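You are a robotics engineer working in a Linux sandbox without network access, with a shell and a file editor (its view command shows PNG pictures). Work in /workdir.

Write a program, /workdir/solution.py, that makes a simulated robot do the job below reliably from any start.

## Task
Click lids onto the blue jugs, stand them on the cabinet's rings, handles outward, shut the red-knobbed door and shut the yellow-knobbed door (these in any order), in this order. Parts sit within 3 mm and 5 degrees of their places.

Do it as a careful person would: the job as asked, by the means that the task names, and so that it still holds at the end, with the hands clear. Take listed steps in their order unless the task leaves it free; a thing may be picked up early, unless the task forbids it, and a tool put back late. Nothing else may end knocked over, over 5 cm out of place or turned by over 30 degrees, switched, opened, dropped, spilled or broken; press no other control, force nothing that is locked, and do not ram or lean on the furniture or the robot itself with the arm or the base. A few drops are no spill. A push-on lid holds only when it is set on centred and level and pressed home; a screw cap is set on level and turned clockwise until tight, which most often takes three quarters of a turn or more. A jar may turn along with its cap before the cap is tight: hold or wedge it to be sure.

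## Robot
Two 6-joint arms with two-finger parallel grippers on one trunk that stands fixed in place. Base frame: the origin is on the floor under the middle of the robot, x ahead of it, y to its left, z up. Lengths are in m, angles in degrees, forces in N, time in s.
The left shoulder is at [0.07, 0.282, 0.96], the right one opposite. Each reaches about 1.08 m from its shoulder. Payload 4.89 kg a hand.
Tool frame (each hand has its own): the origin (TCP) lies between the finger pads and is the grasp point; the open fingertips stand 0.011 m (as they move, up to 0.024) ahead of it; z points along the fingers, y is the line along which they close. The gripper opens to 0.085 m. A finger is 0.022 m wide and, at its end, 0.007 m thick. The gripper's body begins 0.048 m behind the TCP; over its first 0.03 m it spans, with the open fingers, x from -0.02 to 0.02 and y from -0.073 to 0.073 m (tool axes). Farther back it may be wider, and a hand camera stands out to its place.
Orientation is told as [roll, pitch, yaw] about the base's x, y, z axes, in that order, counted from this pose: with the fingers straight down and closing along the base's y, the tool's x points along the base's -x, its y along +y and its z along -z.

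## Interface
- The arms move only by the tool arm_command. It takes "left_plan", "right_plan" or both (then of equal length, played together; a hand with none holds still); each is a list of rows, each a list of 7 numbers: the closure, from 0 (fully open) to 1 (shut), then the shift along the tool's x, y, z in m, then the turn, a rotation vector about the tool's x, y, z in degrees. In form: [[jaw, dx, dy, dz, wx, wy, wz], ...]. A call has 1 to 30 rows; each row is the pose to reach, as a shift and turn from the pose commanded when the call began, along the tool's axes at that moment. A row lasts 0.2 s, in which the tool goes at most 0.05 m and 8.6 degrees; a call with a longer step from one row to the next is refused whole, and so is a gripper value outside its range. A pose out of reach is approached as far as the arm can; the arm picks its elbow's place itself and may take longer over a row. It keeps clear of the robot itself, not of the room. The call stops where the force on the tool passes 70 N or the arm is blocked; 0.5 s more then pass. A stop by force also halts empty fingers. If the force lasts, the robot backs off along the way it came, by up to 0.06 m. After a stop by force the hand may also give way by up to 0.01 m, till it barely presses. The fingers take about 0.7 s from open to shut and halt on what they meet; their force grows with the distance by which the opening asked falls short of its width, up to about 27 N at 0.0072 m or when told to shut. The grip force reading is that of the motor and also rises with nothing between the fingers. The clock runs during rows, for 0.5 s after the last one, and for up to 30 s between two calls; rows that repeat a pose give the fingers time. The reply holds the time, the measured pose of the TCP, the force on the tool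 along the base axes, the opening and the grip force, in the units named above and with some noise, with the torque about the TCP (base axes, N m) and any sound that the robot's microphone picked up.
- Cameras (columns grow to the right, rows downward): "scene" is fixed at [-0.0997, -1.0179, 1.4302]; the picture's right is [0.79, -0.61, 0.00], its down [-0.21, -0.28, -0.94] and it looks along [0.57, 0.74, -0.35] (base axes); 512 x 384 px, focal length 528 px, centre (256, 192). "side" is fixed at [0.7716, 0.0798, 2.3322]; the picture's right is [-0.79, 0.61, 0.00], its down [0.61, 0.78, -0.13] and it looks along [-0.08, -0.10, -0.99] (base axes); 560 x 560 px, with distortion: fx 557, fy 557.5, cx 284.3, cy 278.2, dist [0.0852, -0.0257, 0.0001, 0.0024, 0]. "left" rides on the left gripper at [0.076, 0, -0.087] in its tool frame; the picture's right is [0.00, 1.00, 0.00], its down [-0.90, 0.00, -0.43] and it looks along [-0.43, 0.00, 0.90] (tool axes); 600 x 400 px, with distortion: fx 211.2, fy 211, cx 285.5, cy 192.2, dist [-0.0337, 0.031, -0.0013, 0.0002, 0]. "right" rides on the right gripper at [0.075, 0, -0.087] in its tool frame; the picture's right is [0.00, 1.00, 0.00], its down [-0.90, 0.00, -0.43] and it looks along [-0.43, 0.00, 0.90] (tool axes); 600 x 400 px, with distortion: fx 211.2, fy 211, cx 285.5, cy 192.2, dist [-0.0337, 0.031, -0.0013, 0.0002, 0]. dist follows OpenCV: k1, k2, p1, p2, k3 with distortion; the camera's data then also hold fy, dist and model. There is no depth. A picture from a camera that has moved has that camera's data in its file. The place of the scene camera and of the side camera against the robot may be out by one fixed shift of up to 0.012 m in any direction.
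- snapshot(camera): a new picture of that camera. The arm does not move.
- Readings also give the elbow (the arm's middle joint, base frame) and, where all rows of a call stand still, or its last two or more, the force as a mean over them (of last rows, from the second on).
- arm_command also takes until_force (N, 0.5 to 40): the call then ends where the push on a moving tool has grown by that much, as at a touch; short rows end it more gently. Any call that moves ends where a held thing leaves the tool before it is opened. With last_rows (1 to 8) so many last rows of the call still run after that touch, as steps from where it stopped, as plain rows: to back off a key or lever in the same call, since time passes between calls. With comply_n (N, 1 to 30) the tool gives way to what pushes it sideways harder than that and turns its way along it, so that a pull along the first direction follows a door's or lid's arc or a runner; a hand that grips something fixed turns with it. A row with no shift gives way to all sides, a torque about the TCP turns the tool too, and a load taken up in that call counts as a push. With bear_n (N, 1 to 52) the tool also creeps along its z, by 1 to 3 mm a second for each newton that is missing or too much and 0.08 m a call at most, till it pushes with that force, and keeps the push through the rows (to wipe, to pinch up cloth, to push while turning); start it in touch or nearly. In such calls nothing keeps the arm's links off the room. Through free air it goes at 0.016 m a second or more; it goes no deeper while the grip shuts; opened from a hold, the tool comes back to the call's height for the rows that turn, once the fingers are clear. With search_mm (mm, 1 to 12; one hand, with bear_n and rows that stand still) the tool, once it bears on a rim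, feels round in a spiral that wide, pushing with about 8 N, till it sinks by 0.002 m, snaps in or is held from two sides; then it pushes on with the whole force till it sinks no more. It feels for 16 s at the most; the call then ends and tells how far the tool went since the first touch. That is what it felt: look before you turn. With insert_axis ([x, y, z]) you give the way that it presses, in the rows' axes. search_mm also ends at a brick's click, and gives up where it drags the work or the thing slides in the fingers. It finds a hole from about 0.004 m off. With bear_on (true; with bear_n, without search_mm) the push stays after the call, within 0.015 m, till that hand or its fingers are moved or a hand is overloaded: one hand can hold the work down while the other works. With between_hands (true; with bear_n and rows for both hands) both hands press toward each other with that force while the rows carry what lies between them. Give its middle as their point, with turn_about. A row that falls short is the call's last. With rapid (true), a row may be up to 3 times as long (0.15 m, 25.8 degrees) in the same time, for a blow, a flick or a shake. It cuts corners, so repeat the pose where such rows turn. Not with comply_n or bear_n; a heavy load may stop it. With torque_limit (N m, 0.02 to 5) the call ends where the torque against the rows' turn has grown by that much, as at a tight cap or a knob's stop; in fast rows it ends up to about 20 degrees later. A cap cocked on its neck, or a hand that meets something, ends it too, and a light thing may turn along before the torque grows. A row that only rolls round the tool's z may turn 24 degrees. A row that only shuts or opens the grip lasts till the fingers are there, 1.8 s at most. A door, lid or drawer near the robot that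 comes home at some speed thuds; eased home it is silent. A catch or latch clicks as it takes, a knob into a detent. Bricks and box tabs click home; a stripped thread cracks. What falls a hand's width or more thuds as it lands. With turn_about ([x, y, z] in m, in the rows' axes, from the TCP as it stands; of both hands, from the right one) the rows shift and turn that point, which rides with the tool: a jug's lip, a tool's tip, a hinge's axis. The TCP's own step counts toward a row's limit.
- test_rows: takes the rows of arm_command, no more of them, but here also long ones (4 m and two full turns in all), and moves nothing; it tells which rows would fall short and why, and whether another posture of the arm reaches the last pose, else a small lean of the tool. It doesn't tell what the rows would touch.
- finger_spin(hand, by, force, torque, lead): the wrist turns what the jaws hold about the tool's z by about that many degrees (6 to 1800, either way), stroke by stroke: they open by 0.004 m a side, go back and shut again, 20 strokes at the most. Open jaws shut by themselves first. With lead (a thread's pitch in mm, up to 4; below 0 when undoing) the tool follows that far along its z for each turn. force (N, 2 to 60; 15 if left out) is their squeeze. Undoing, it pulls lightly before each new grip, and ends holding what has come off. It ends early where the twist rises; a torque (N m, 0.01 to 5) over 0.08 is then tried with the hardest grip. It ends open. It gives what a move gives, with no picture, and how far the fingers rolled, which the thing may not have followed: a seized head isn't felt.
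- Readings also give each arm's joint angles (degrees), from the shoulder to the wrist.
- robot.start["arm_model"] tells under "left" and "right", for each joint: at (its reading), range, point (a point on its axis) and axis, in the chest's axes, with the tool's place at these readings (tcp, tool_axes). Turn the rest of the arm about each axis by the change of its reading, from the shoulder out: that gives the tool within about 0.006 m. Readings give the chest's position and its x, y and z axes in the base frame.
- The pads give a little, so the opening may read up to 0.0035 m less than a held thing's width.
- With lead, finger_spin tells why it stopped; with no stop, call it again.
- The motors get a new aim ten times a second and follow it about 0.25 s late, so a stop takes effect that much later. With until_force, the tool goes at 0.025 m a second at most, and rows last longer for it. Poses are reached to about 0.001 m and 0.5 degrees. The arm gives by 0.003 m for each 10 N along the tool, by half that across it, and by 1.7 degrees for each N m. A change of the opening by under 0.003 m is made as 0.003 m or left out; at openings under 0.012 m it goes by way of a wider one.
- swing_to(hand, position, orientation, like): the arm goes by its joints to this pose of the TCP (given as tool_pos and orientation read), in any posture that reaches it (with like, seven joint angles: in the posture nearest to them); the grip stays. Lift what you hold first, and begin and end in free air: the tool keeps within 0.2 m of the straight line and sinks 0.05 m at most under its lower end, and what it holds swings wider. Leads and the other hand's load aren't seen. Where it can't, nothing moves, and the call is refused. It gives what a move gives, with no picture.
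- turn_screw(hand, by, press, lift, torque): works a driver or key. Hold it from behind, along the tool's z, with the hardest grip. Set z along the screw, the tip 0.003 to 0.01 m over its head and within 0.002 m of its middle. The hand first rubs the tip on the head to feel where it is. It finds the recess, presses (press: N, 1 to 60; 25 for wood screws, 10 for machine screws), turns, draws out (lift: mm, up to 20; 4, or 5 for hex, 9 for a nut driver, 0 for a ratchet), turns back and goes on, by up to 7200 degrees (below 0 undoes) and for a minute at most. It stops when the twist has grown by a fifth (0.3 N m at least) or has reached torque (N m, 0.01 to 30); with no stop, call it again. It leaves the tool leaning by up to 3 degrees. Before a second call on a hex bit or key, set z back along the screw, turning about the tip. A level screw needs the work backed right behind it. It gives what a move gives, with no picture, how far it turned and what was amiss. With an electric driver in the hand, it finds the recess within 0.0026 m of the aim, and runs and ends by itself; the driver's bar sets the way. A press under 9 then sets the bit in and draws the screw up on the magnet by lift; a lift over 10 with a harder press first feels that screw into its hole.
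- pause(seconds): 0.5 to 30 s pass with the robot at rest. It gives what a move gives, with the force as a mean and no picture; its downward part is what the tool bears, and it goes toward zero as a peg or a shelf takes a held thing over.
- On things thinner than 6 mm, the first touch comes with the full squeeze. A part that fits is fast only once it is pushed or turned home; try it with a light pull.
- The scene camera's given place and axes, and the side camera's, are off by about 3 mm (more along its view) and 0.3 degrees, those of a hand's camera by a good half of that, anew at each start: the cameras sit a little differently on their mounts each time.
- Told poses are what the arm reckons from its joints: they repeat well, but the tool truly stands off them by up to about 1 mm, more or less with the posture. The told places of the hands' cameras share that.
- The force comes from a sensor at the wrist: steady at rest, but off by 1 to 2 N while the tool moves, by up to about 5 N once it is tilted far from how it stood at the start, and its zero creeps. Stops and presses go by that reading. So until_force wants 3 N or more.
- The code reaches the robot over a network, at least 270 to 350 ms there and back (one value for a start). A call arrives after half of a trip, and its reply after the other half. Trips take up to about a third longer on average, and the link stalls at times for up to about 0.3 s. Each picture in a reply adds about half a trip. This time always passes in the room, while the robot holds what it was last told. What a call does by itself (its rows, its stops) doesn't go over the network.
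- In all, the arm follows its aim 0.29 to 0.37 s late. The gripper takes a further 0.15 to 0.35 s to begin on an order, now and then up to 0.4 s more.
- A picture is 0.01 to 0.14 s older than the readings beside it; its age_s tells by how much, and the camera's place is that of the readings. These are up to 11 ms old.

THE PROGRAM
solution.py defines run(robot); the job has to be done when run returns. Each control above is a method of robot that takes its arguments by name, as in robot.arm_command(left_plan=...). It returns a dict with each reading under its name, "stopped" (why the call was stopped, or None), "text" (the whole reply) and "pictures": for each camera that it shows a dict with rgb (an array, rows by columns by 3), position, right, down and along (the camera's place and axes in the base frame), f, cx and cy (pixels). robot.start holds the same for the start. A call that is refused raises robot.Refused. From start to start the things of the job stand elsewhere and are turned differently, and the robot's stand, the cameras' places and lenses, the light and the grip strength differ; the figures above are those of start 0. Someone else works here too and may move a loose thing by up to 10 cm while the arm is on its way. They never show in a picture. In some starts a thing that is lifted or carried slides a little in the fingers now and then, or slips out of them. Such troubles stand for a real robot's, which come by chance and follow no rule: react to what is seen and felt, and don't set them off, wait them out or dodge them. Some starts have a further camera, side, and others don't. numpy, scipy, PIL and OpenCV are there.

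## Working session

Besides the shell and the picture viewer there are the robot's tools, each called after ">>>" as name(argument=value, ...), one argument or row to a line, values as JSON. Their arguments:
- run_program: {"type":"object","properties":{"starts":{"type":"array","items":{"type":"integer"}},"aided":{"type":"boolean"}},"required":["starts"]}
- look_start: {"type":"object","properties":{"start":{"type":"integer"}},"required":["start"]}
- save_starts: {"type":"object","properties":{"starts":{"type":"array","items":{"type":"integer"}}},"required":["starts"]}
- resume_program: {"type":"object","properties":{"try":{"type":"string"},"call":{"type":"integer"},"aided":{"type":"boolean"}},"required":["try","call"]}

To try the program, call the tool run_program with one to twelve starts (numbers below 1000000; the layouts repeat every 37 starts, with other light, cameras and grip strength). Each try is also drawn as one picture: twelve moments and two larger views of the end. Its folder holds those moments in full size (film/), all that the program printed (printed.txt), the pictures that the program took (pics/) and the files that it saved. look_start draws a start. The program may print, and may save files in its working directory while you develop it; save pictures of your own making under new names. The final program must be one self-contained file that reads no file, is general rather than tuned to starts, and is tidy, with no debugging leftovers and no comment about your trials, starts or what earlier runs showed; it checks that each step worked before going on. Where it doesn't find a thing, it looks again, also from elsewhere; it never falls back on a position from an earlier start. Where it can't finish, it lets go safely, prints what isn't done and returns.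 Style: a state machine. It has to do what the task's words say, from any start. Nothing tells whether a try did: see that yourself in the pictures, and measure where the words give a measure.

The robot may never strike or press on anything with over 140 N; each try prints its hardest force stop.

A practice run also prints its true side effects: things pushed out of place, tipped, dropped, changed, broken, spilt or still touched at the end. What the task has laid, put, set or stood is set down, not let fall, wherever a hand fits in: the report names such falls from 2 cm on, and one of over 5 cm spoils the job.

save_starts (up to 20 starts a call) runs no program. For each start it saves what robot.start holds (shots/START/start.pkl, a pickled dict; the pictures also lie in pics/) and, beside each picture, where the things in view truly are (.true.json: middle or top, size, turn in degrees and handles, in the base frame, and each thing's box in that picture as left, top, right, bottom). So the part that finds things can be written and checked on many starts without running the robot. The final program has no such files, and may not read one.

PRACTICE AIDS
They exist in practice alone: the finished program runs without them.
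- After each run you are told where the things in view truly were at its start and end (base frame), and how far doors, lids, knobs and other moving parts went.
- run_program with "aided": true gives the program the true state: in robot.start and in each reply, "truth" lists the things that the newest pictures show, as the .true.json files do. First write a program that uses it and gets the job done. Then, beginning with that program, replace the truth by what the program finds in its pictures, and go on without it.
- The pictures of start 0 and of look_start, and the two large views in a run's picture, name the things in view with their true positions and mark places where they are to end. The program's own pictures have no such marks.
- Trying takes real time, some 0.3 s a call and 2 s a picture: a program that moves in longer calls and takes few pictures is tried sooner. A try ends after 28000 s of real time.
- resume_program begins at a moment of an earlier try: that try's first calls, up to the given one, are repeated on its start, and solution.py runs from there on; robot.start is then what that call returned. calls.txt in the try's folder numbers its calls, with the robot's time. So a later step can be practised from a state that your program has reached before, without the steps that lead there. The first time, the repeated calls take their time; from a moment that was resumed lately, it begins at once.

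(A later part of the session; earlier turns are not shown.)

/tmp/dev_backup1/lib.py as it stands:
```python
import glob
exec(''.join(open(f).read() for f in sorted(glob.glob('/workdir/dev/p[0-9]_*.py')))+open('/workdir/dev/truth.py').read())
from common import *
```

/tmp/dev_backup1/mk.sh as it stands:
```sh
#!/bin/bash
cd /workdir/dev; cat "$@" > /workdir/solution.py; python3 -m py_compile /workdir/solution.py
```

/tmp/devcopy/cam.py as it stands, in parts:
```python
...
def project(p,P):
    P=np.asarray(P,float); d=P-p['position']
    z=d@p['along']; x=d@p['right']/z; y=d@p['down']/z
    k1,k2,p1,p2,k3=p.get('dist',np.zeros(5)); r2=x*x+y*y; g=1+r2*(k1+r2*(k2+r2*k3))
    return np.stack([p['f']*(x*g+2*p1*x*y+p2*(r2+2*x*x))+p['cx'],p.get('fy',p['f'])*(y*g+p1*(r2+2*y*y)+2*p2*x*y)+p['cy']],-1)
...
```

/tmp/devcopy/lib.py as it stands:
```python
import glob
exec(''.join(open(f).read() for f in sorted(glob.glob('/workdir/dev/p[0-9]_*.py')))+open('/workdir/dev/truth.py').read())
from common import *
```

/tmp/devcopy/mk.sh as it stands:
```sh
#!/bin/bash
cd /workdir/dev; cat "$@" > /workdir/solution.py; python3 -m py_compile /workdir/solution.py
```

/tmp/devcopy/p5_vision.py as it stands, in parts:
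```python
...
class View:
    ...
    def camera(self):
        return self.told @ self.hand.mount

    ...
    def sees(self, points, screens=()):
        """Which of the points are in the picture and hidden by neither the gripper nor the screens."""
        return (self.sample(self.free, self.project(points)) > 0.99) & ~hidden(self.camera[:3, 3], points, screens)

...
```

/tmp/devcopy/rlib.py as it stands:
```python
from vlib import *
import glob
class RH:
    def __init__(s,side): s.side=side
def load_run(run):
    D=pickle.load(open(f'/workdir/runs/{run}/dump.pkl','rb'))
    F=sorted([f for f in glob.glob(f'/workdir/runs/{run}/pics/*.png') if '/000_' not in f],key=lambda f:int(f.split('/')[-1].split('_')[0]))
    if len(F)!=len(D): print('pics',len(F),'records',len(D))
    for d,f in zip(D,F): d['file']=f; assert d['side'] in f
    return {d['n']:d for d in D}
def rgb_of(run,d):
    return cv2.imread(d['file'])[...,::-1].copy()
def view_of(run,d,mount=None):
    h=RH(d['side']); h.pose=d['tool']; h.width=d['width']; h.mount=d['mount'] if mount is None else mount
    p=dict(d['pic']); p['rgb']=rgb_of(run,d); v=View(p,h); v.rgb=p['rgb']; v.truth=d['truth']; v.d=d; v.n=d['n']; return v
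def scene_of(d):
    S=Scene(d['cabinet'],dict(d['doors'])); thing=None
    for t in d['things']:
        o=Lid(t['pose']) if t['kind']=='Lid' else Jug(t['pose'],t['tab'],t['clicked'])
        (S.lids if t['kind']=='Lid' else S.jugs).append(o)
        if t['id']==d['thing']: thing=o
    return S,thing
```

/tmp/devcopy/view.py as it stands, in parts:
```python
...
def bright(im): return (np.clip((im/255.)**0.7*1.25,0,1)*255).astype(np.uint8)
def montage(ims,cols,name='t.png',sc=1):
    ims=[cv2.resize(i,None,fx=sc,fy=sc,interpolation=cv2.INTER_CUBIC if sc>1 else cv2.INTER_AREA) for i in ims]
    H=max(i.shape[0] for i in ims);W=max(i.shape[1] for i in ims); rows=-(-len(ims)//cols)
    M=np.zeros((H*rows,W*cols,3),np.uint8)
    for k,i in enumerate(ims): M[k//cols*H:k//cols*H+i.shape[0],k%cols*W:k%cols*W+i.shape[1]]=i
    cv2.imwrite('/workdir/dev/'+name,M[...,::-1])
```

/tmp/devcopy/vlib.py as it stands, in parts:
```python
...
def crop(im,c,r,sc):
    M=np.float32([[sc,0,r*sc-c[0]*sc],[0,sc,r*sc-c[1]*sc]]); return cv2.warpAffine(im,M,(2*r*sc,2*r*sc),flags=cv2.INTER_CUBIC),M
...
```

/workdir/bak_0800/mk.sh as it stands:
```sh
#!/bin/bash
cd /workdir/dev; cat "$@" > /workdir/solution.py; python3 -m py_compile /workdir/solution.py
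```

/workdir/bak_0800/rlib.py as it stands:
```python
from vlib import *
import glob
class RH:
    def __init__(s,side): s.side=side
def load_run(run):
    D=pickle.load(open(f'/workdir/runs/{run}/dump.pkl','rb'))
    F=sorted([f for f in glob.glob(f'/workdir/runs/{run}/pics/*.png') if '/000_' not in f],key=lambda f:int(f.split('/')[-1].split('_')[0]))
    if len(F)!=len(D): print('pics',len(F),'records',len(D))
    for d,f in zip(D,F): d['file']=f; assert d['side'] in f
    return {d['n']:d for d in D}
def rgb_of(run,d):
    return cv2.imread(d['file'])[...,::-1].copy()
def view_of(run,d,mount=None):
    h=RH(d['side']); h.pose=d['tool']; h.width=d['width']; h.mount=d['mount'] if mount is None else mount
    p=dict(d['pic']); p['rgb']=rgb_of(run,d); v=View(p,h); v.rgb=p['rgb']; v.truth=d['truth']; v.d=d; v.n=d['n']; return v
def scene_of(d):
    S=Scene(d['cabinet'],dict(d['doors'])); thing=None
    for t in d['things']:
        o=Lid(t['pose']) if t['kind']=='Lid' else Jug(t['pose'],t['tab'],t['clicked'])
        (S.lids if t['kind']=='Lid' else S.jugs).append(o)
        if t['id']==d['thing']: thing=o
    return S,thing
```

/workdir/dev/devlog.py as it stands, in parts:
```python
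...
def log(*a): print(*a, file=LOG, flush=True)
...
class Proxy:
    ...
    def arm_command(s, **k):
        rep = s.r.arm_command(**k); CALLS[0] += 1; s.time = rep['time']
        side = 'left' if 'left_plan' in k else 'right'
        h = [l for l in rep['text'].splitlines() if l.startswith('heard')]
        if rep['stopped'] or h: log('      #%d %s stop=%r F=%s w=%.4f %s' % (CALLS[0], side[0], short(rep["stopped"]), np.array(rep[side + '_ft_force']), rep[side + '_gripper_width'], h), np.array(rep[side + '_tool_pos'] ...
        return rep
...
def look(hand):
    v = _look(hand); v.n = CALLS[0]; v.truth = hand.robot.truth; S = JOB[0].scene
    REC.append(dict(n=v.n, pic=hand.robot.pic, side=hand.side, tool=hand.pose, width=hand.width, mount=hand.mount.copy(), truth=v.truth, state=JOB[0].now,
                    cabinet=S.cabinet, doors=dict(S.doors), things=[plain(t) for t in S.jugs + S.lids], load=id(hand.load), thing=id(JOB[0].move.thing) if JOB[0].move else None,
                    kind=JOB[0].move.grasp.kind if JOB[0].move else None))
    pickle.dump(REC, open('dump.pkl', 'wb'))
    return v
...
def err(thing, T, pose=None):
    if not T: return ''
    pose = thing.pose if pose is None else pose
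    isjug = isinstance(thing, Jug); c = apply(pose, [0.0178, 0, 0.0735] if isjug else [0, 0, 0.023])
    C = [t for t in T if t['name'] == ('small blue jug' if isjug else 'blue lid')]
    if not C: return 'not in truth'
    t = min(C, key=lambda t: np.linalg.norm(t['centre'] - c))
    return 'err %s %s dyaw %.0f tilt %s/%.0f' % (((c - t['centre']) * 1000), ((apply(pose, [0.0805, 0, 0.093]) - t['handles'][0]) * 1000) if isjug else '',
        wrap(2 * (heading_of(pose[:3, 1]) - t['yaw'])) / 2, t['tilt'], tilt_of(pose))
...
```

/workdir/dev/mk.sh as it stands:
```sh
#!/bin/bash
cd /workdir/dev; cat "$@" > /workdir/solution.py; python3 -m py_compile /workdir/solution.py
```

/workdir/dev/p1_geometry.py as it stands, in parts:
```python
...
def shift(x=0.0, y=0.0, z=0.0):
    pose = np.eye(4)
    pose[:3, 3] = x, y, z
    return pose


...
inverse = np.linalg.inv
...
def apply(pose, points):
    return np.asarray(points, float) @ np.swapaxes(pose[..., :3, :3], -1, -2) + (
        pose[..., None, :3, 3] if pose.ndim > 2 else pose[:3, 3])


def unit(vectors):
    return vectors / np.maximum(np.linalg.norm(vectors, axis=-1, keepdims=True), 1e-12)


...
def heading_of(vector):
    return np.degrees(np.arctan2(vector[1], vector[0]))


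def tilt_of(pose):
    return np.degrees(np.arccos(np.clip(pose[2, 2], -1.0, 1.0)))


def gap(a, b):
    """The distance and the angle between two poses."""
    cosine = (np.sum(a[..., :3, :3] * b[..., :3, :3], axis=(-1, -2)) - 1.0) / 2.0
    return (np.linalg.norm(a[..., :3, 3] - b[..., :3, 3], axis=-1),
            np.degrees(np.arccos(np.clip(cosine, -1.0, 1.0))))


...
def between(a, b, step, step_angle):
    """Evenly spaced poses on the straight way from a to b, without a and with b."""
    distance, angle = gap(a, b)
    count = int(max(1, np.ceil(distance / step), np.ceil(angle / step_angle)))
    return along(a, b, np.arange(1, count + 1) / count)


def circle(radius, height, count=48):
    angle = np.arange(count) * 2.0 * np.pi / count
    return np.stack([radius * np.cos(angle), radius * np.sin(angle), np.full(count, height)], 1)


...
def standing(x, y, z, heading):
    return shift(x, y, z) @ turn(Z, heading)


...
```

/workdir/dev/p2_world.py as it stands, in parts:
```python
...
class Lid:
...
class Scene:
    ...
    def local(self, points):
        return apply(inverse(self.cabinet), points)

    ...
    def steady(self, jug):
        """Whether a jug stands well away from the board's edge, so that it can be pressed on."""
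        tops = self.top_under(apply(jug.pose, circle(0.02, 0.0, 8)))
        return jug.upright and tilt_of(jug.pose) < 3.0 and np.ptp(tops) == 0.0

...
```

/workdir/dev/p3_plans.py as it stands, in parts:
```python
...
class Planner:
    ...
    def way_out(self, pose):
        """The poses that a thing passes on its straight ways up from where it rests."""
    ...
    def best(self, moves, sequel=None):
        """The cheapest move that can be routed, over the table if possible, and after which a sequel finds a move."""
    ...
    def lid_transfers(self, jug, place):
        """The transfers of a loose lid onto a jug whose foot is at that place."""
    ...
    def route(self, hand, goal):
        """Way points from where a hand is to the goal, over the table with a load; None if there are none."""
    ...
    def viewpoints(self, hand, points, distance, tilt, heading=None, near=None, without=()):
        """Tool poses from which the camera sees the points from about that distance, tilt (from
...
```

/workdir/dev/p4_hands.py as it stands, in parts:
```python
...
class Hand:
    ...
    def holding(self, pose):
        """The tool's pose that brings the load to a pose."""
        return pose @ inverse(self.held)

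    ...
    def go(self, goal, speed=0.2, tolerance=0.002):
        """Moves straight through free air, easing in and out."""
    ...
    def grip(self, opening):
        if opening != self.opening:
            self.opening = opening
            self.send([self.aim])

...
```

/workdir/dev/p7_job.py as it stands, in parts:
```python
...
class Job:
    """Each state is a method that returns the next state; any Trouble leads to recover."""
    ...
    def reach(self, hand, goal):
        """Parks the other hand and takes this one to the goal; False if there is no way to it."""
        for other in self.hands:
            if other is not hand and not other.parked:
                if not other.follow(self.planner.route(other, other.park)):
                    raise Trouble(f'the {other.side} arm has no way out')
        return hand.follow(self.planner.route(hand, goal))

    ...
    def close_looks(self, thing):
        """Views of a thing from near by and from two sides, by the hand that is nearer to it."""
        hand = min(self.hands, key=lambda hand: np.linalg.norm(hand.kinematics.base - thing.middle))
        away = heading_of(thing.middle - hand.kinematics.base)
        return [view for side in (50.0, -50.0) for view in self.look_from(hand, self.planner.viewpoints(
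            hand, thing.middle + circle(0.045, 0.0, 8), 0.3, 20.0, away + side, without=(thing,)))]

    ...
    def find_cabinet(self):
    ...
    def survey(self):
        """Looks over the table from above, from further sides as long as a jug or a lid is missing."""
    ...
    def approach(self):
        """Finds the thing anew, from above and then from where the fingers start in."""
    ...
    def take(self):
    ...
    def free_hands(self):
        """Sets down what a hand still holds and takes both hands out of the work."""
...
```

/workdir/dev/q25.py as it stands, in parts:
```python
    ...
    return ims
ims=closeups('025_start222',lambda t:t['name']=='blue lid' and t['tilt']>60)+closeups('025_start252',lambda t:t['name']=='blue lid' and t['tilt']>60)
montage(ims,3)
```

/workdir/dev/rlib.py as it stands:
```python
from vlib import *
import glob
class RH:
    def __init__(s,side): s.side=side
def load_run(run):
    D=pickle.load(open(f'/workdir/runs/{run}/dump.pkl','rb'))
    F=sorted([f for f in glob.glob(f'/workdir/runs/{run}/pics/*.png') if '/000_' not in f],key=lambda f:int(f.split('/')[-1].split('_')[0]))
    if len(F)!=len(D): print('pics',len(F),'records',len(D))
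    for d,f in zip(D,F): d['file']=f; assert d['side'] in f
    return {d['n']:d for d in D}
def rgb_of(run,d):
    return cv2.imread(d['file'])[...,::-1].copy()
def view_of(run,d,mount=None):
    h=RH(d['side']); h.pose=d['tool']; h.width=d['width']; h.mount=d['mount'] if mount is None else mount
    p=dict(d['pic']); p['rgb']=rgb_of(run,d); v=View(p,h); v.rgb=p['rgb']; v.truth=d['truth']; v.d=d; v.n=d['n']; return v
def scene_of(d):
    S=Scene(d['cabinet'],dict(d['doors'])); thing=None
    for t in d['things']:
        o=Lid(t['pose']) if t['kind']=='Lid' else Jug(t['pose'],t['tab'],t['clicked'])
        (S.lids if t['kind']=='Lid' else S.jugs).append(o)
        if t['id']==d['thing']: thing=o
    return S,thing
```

```bash
cd /workdir/dev; cat vlib.py; for r in 222 252; do echo == $r; grep -n -A14 "FORCED" ../runs/025_start$r/log.txt | cut -c1-200 | head -30; done; grep -h "HOOK\|FORCED" ../runs/019*/log.txt ../runs/025*/log.txt | cut -c1-120
```

```text
from lib import *
from view import *
import time
class FH:
    def __init__(s,side): s.side=side; s.mount=np.eye(4)
def views_of(run):
    D=pickle.load(open(f'/workdir/runs/{run}/dump.pkl','rb')); H={k:FH(k) for k in('left','right')}; V=[]
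    for d in D:
        h=H[d['side']]; h.pose=d['tool']; h.width=d['width']; v=View(d['pic'],h); v.rgb=d['pic']['rgb']; v.tag=d['tag']; v.truth=d.get('truth'); v.d=d; V.append(v)
    return V,H
def start_of(run): return int(run.split('start')[1])
R8=['008_start%d'%n for n in (0,3,8,16,21,28,32,35)]
def bluepic(v): return cv2.cvtColor(np.clip(128+v.blue*400,0,255).astype(np.uint8),cv2.COLOR_GRAY2RGB)
def crop(im,c,r,sc):
    M=np.float32([[sc,0,r*sc-c[0]*sc],[0,sc,r*sc-c[1]*sc]]); return cv2.warpAffine(im,M,(2*r*sc,2*r*sc),flags=cv2.INTER_CUBIC),M
def dots(im,px,M=None,col=(255,0,0),r=1):
    if M is not None: px=px@M[:,:2].T+M[:,2]
    for p in px: cv2.circle(im,tuple(int(round(x*8)) for x in p),r*8,col,-1,cv2.LINE_AA,3)
np.set_printoptions(precision=2,suppress=True,linewidth=200)
def calibrated(run):
    V,H=views_of(run); s,T=load(start_of(run)); S=truth_scene(T); S2=Scene(S.cabinet.copy(),dict(S.doors))
    calibrate([v for v in V if v.tag in('calib','first','survey')],S2,list(H.values()))
    return V,H,S,S2
def overlay(v,shape,pose,screens=(),r=None,sc=4,f=None,size=450):
    p,n,l=shape.outline(v,pose); seen=v.sees(apply(pose,p),screens); px=v.project(apply(pose,p))
    c=(px.min(0)+px.max(0))/2; r=int(np.ptp(px,axis=0).max()/2+8)
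    im,M=crop((f or (lambda v:bright(v.rgb)))(v),c,r,6); k=size/im.shape[0]; im=cv2.resize(im,(size,size),interpolation=cv2.INTER_AREA); M=M*k
    dots(im,px[seen],M); dots(im,px[~seen],M,(255,255,0)); return im
def compare(things,S):
    out=[]; T=S.jugs+S.lids; used=set()
    for t in things:
        m=min(T,key=lambda u:np.linalg.norm(u.middle-t.middle)+(type(u)!=type(t))); d=np.linalg.norm(m.middle-t.middle)*1000
        if d<30: used.add(m)
        out.append('%s%s %.2f d%.1f%s'%('FALSE ' if d>=30 else '','L' if isinstance(t,Lid) else ('J' if t.upright else 'lyJ')+'+'*t.lidded,getattr(t,'support',0),d,'' if isinstance(t,Lid) else ' a%.0f'%gap(m.pose,t.pose)[1]))
    return ' | '.join(out)+''.join(' MISSING %s%s'%(type(m).__name__,S.local(m.middle)) for m in T if m not in used)
== 222
31:FORCED DROP at [-258.3  -26.5  292.2] tab
32-TROUBLE carry forced drop
33- recover #58 t=192 real=504 
34- survey #63 t=209 real=516 
35-    door red 110.36398828520574 [111.8]
36-    door yellow 109.85640369879462 [112.0]
37-  stock from 8 views; doors {'red': 110.36398828520574, 'yellow': 109.85640369879462} cabinet [744.9  87.  719.6] -44.8 [([0.614, 0.216, 0.722], 111.8), ([0.874, -0.043, 0.722], 112.0), ([1.483, -0
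38-     Jug [-350.   -67.3    0. ] kept None False  err [ 0.2 -0.4 -2.9] [ 0.3 -0.8 -2.4] dyaw -0 tilt 0/0
39-     Jug [-275.2  116.1    0. ] kept None False  err [-0.8 -0.3 -2.9] [-1.3 -0.3 -2.4] dyaw -0 tilt 0/0
40-     Jug [476.8 -46.1  24.9]  None False DOUBT err [ 1.4 -0.9 -3.2] [-0.2 -2.4 -0.8] dyaw 4 tilt 86/88
41-     Lid [ 124.3 -117.1    0. ] kept    err [-0.6 -0.7 -2.4]  dyaw 1 tilt 0/0
42-     Lid [  -0.7 -117.3    0. ] kept    err [-1.4 -0.7 -2.4]  dyaw -4 tilt 0/0
43-  stock from 10 views; doors {'red': 110.36398828520574, 'yellow': 109.85640369879462} cabinet [744.9  87.  719.6] -44.8 [([0.614, 0.216, 0.722], 111.8), ([0.874, -0.043, 0.722], 112.0), ([1.483, -
44-     Jug [-350.   -67.3    0. ] kept None False  err [ 0.2 -0.4 -2.9] [ 0.3 -0.8 -2.4] dyaw -0 tilt 0/0
45-     Jug [-275.2  116.1    0. ] kept None False  err [-0.8 -0.2 -2.9] [-1.4 -0.3 -2.4] dyaw -0 tilt 0/0
== 252
43:FORCED DROP at [243.6 -83.7 309. ] tab
44-TROUBLE carry forced drop
45- recover #88 t=229 real=440 
46- survey #92 t=241 real=448 
47-    door red 110.79011405913784 [112.0]
48-    door yellow 110.5412924214251 [112.0]
49-  stock from 8 views; doors {'red': 110.79011405913784, 'yellow': 110.5412924214251} cabinet [710.1 -89.1 722.9] -45.0 [([0.579, 0.039, 0.722], 112.0), ([0.838, -0.22, 0.722], 112.0), ([1.448, -0.5
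50-     Jug [-385.6  -77.1    0. ] kept -122.24417372553722 True  err [ 0.9 -1.1  0.4] [ 0.4 -0.5  0.9] dyaw 0 tilt 0/0
51-     Jug [-305.    63.1    0. ] kept None False  err [ 1.4 -0.4  0.4] [ 0.8 -0.3  0.9] dyaw 0 tilt 0/0
52-     Jug [ 403.8 -100.5    0. ] kept None False  err [-0.8 -0.4  0.4] [-0.8 -0.6  0.9] dyaw 0 tilt 0/0
53-     Lid [  -3.6 -103.     0. ] kept    err [ 0.7 -0.4  0.9]  dyaw 7 tilt 0/0
54-     Lid [389.6  11.2   0. ]    DOUBT err [5.5 5.4 0.9]  dyaw 75 tilt 153/0
55-  stock from 10 views; doors {'red': 110.79011405913784, 'yellow': 110.5412924214251} cabinet [710.1 -89.1 722.9] -45.0 [([0.579, 0.039, 0.722], 112.0), ([0.838, -0.22, 0.722], 112.0), ([1.448, -0.
56-     Jug [-385.6  -77.1    0. ] kept -122.24417372553722 True  err [ 0.9 -1.1  0.4] [ 0.4 -0.5  0.9] dyaw 0 tilt 0/0
57-     Jug [ 404.  -100.3    0. ] kept None False  err [-0.4 -0.3  0.4] [-0.6 -0.5  0.9] dyaw 0 tilt 0/0
HOOK jug 1
FORCED DROP at [272.8 -99.5 281. ] tab
HOOK jug 0
FORCED DROP at [ 224.5 -292.2  131.6] tab
HOOK jug 0
FORCED DROP at [-188.9   23.7  299.9] tab
HOOK jug 0
FORCED DROP at [-299.8   80.6  328.2] tab
HOOK jug 1
FORCED DROP at [-143.7  -53.8  270.6] shelve
HOOK jug 0
FORCED DROP at [-113.5  -85.   218.2] tab
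HOOK lid 1
FORCED DROP at [-116.5 -100.1  113.6] tab
HOOK lid 0
FORCED DROP at [-162.7  -21.6  360.1] tab
HOOK jug 1
FORCED DROP at [ 215.4 -242.    62.2] tab
HOOK jug 0
FORCED DROP at [-423.4  -51.1  137.6] handle
HOOK jug 0
FORCED DROP at [-300.8  -57.6  292.8] tab
HOOK lid 0
FORCED DROP at [-123.8  -93.1  155.6] tab
HOOK lid 0
FORCED DROP at [-258.3  -26.5  292.2] tab
HOOK jug 0
FORCED DROP at [-72.1 -78.6 218.2] tab
HOOK jug 1
FORCED DROP at [-77.9 -73.8 197.3] tab
HOOK jug 1
FORCED DROP at [-270.3   34.8  298.9] shelve
HOOK jug 0
FORCED DROP at [-360.3   46.4  234.6] tab
HOOK jug 0
FORCED DROP at [-425.8  112.7   92.2] rim
HOOK jug 1
FORCED DROP at [218.4 -25.5 280.1] tab
HOOK jug 1
FORCED DROP at [ 378.3 -148.9  194.1] tab
HOOK jug 1
FORCED DROP at [112.7 -85.  181.7] tab
HOOK lid 1
FORCED DROP at [243.6 -83.7 309. ] tab
HOOK lid 1
FORCED DROP at [-136.5  -80.9  257. ] tab
HOOK jug 1
FORCED DROP at [-122.8  -77.1  263.4] tab
```

```bash
cd /workdir/dev; cat > q31.py <<'EOF'
from rlib import *
ims=[]
for run in ('025_start252','025_start222'):
    D=load_run(run); out=[]
    for n,d in D.items():
        for t in d['truth'] or []:
            if t['name']=='blue lid' and t['tilt']>100:
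                v=view_of(run,d); c=np.array(t['centre'])
                if v.sees(c[None]).all(): out.append((np.linalg.norm(c-v.camera[:3,3]),n,v,c,t))
    out.sort(key=lambda o:o[0])
    print(run,len(out),out[0][4] if out else '', [(o[1],round(o[0],2)) for o in out[:12]])
    for dist,n,v,c,t in out[:1]+out[2:3]+out[5:6]+out[8:9]:
        r=int(211*0.075/dist); im,M=crop(bright(v.rgb),v.project(c[None])[0],r,6); im=cv2.resize(im,(380,380),interpolation=cv2.INTER_AREA); cv2.putText(im,f"{run[-3:]} {n}",(5,18),0,0.6,(255,255,0),1); ims.append(im)
montage(ims,4)
EOF
python q31.py
```

```text
025_start252 45 {'name': 'blue lid', 'centre': [1.001, -0.355, 0.745], 'size': [0.089, 0.089, 0.046], 'yaw': 112.0, 'tilt': 153, 'foot_top_z': [0.704, 0.786], 'handles': [[0.998, -0.349, 0.732]]} [(397, np.float64(0.28)), (381, np.float64(0.28)), (400, np.float64(0.29)), (114, np.float64(0.3)), (329, np.float64(0.3)), (376, np.float64(0.3)), (116, np.float64(0.3)), (403, np.float64(0.3)), (331, np.float64(0.3)), (379, np.float64(0.31)), (394, np.float64(0.34)), (388, np.float64(0.34))]
025_start222 19 {'name': 'blue lid', 'centre': [0.538, 0.256, 0.745], 'size': [0.089, 0.089, 0.046], 'yaw': 78.0, 'tilt': 180, 'foot_top_z': [0.722, 0.768], 'handles': [[0.538, 0.256, 0.73]]} [(108, np.float64(0.3)), (106, np.float64(0.3)), (124, np.float64(0.33)), (125, np.float64(0.33)), (129, np.float64(0.33)), (141, np.float64(0.35)), (153, np.float64(0.35)), (127, np.float64(0.35)), (156, np.float64(0.36)), (150, np.float64(0.38)), (148, np.float64(0.41)), (67, np.float64(0.44))]
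```

View /workdir/dev/t.png

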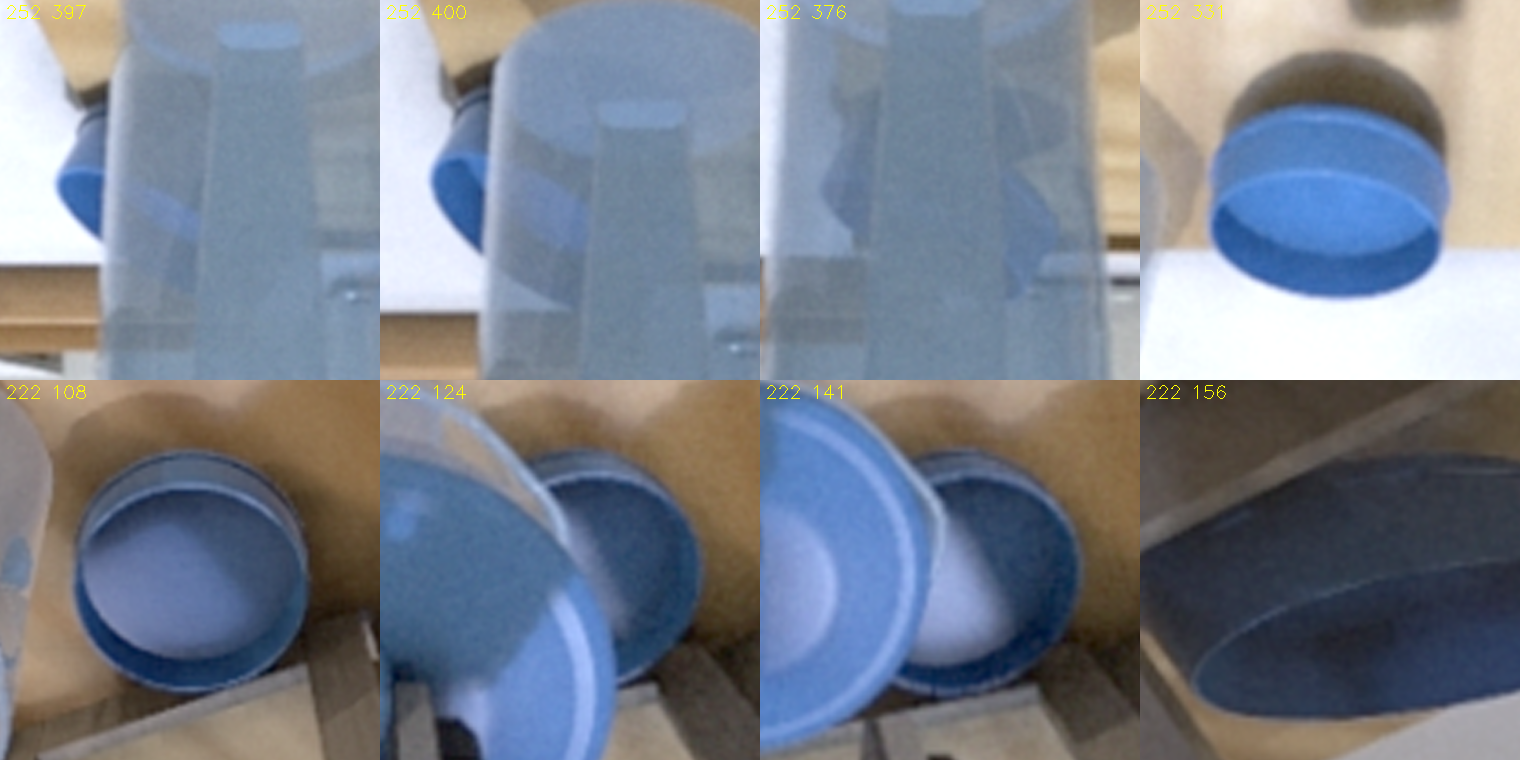

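```bash
cd /workdir/dev; cat > exp10.py <<'EOF'


# ---- EXPERIMENT: drop lids on their carries and record how they come to rest
import types
def truth_lid(t):
    c = np.array(t['centre'])
    if t['tilt'] < 3: return Lid(standing(*c[:2], c[2] - 0.023, t['yaw'] + 90))
    up = unit(np.array(t['handles'][0]) - c); P = shift(*(c - 0.023 * up)); P[:3, :3] = Rotation.align_vectors([up], [Z])[0].as_matrix(); return Lid(P)
def run(robot):
    J = JOB[0] = Job(Proxy(robot)); S = J.scene; J.now = 'x'
    J.find_cabinet(); J.survey()
    rng = np.random.default_rng(int(np.sum(robot.start['pictures']['left']['rgb'][::7, ::7].astype(np.int64))))
    bad = []
    for it in range(5):
        try:
            jugs = [j for j in S.jugs if S.steady(j)]
            moves = [m for j in [jugs[rng.integers(len(jugs))]] for m in J.planner.lid_transfers(j, j.pose[:3, 3]) if m.thing not in bad]
            J.move = m = J.planner.best(moves)
            if m is None: continue
            J.approach(); J.take(); hand = m.hand
            way = J.planner.route(hand, hand.holding(J.planner.way_out(m.target)[-1]))
            pts = [hand.aim] + list(way); seg = np.array([gap(a, b)[0] for a, b in zip(pts, pts[1:])])
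            at = rng.uniform(0.08, 0.9) * seg.sum(); k = int(np.searchsorted(np.cumsum(seg), at))
            for p in way[:k]: hand.go(p, 0.15)
            part = 1 - (np.cumsum(seg)[k] - at) / seg[k]
            line = between(pts[k], pts[k + 1], 0.022, 4.0); n = int(part * len(line))
            if n > 22: hand.go(line[n - 8], 0.15); line = line[n - 7:]; n = 7
            line = line[:n + 4]; steps = inverse(hand.aim) @ line
            rows = np.c_[np.where(np.arange(len(line)) >= n - 1, 0.55, 1.0), steps[:, :3, 3], Rotation.from_matrix(steps[:, :3, :3]).as_rotvec(degrees=True)]
            rep = hand.robot.arm_command(**{hand.side + '_plan': rows.tolist()}); hand.readings.update(rep); hand.aim = hand.pose
            where = S.local((line[min(n, len(line) - 1)] @ hand.held)[:3, 3]) * 1000
            hand.opening = 0.04; hand.load = None; S.lids.remove(m.thing); hand.grip(0.0)
        except Trouble as e:
            log('TROUBLE', e); where = None
        J.free_hands(); J.move = None; J.now = 'survey'
        T = {}
        for hand in J.hands:
            for x, y in J.AREAS:
                area = np.r_[circle(0.07, 0.02, 6), circle(0.07, 0.1, 6)] + (-hand.outward * x, y, 0.0)
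                for pose in J.planner.viewpoints(hand, apply(S.cabinet, area), 0.43, 34.0, heading_of(S.cabinet[:3, 1]))[:4]:
                    if J.reach(hand, pose):
                        for t in hand.look().truth:
                            if t['name'] == 'blue lid' and all(np.linalg.norm(np.subtract(t['centre'], c)) > 0.01 for c in T): T[tuple(t['centre'])] = t
                        break
        old = [l.middle for l in S.lids]; S.lids = [truth_lid(t) for t in T.values()]; bad = [l for l in S.lids if tilt_of(l.pose) > 3 or l.pose[2, 3] < 0.6]
        new = [(l, t) for l, t in zip(S.lids, T.values()) if all(np.linalg.norm(l.middle - o) > 0.012 for o in old)]
        print('DROP at', where, '->', [(S.local(t['centre']) * 1000, t['tilt']) for l, t in new], 'n', len(T))
        J.now = 'close'
        for l, t in new:
            if l in bad and l.pose[2, 3] > 0.6:
                try: J.close_looks(l)
                except Trouble as e: log('TROUBLE', e)
        if len(bad) == len(S.lids): break
EOF
./mk.sh p[1-7]_*.py devlog.py exp10.py
```

```text
(no output)
```

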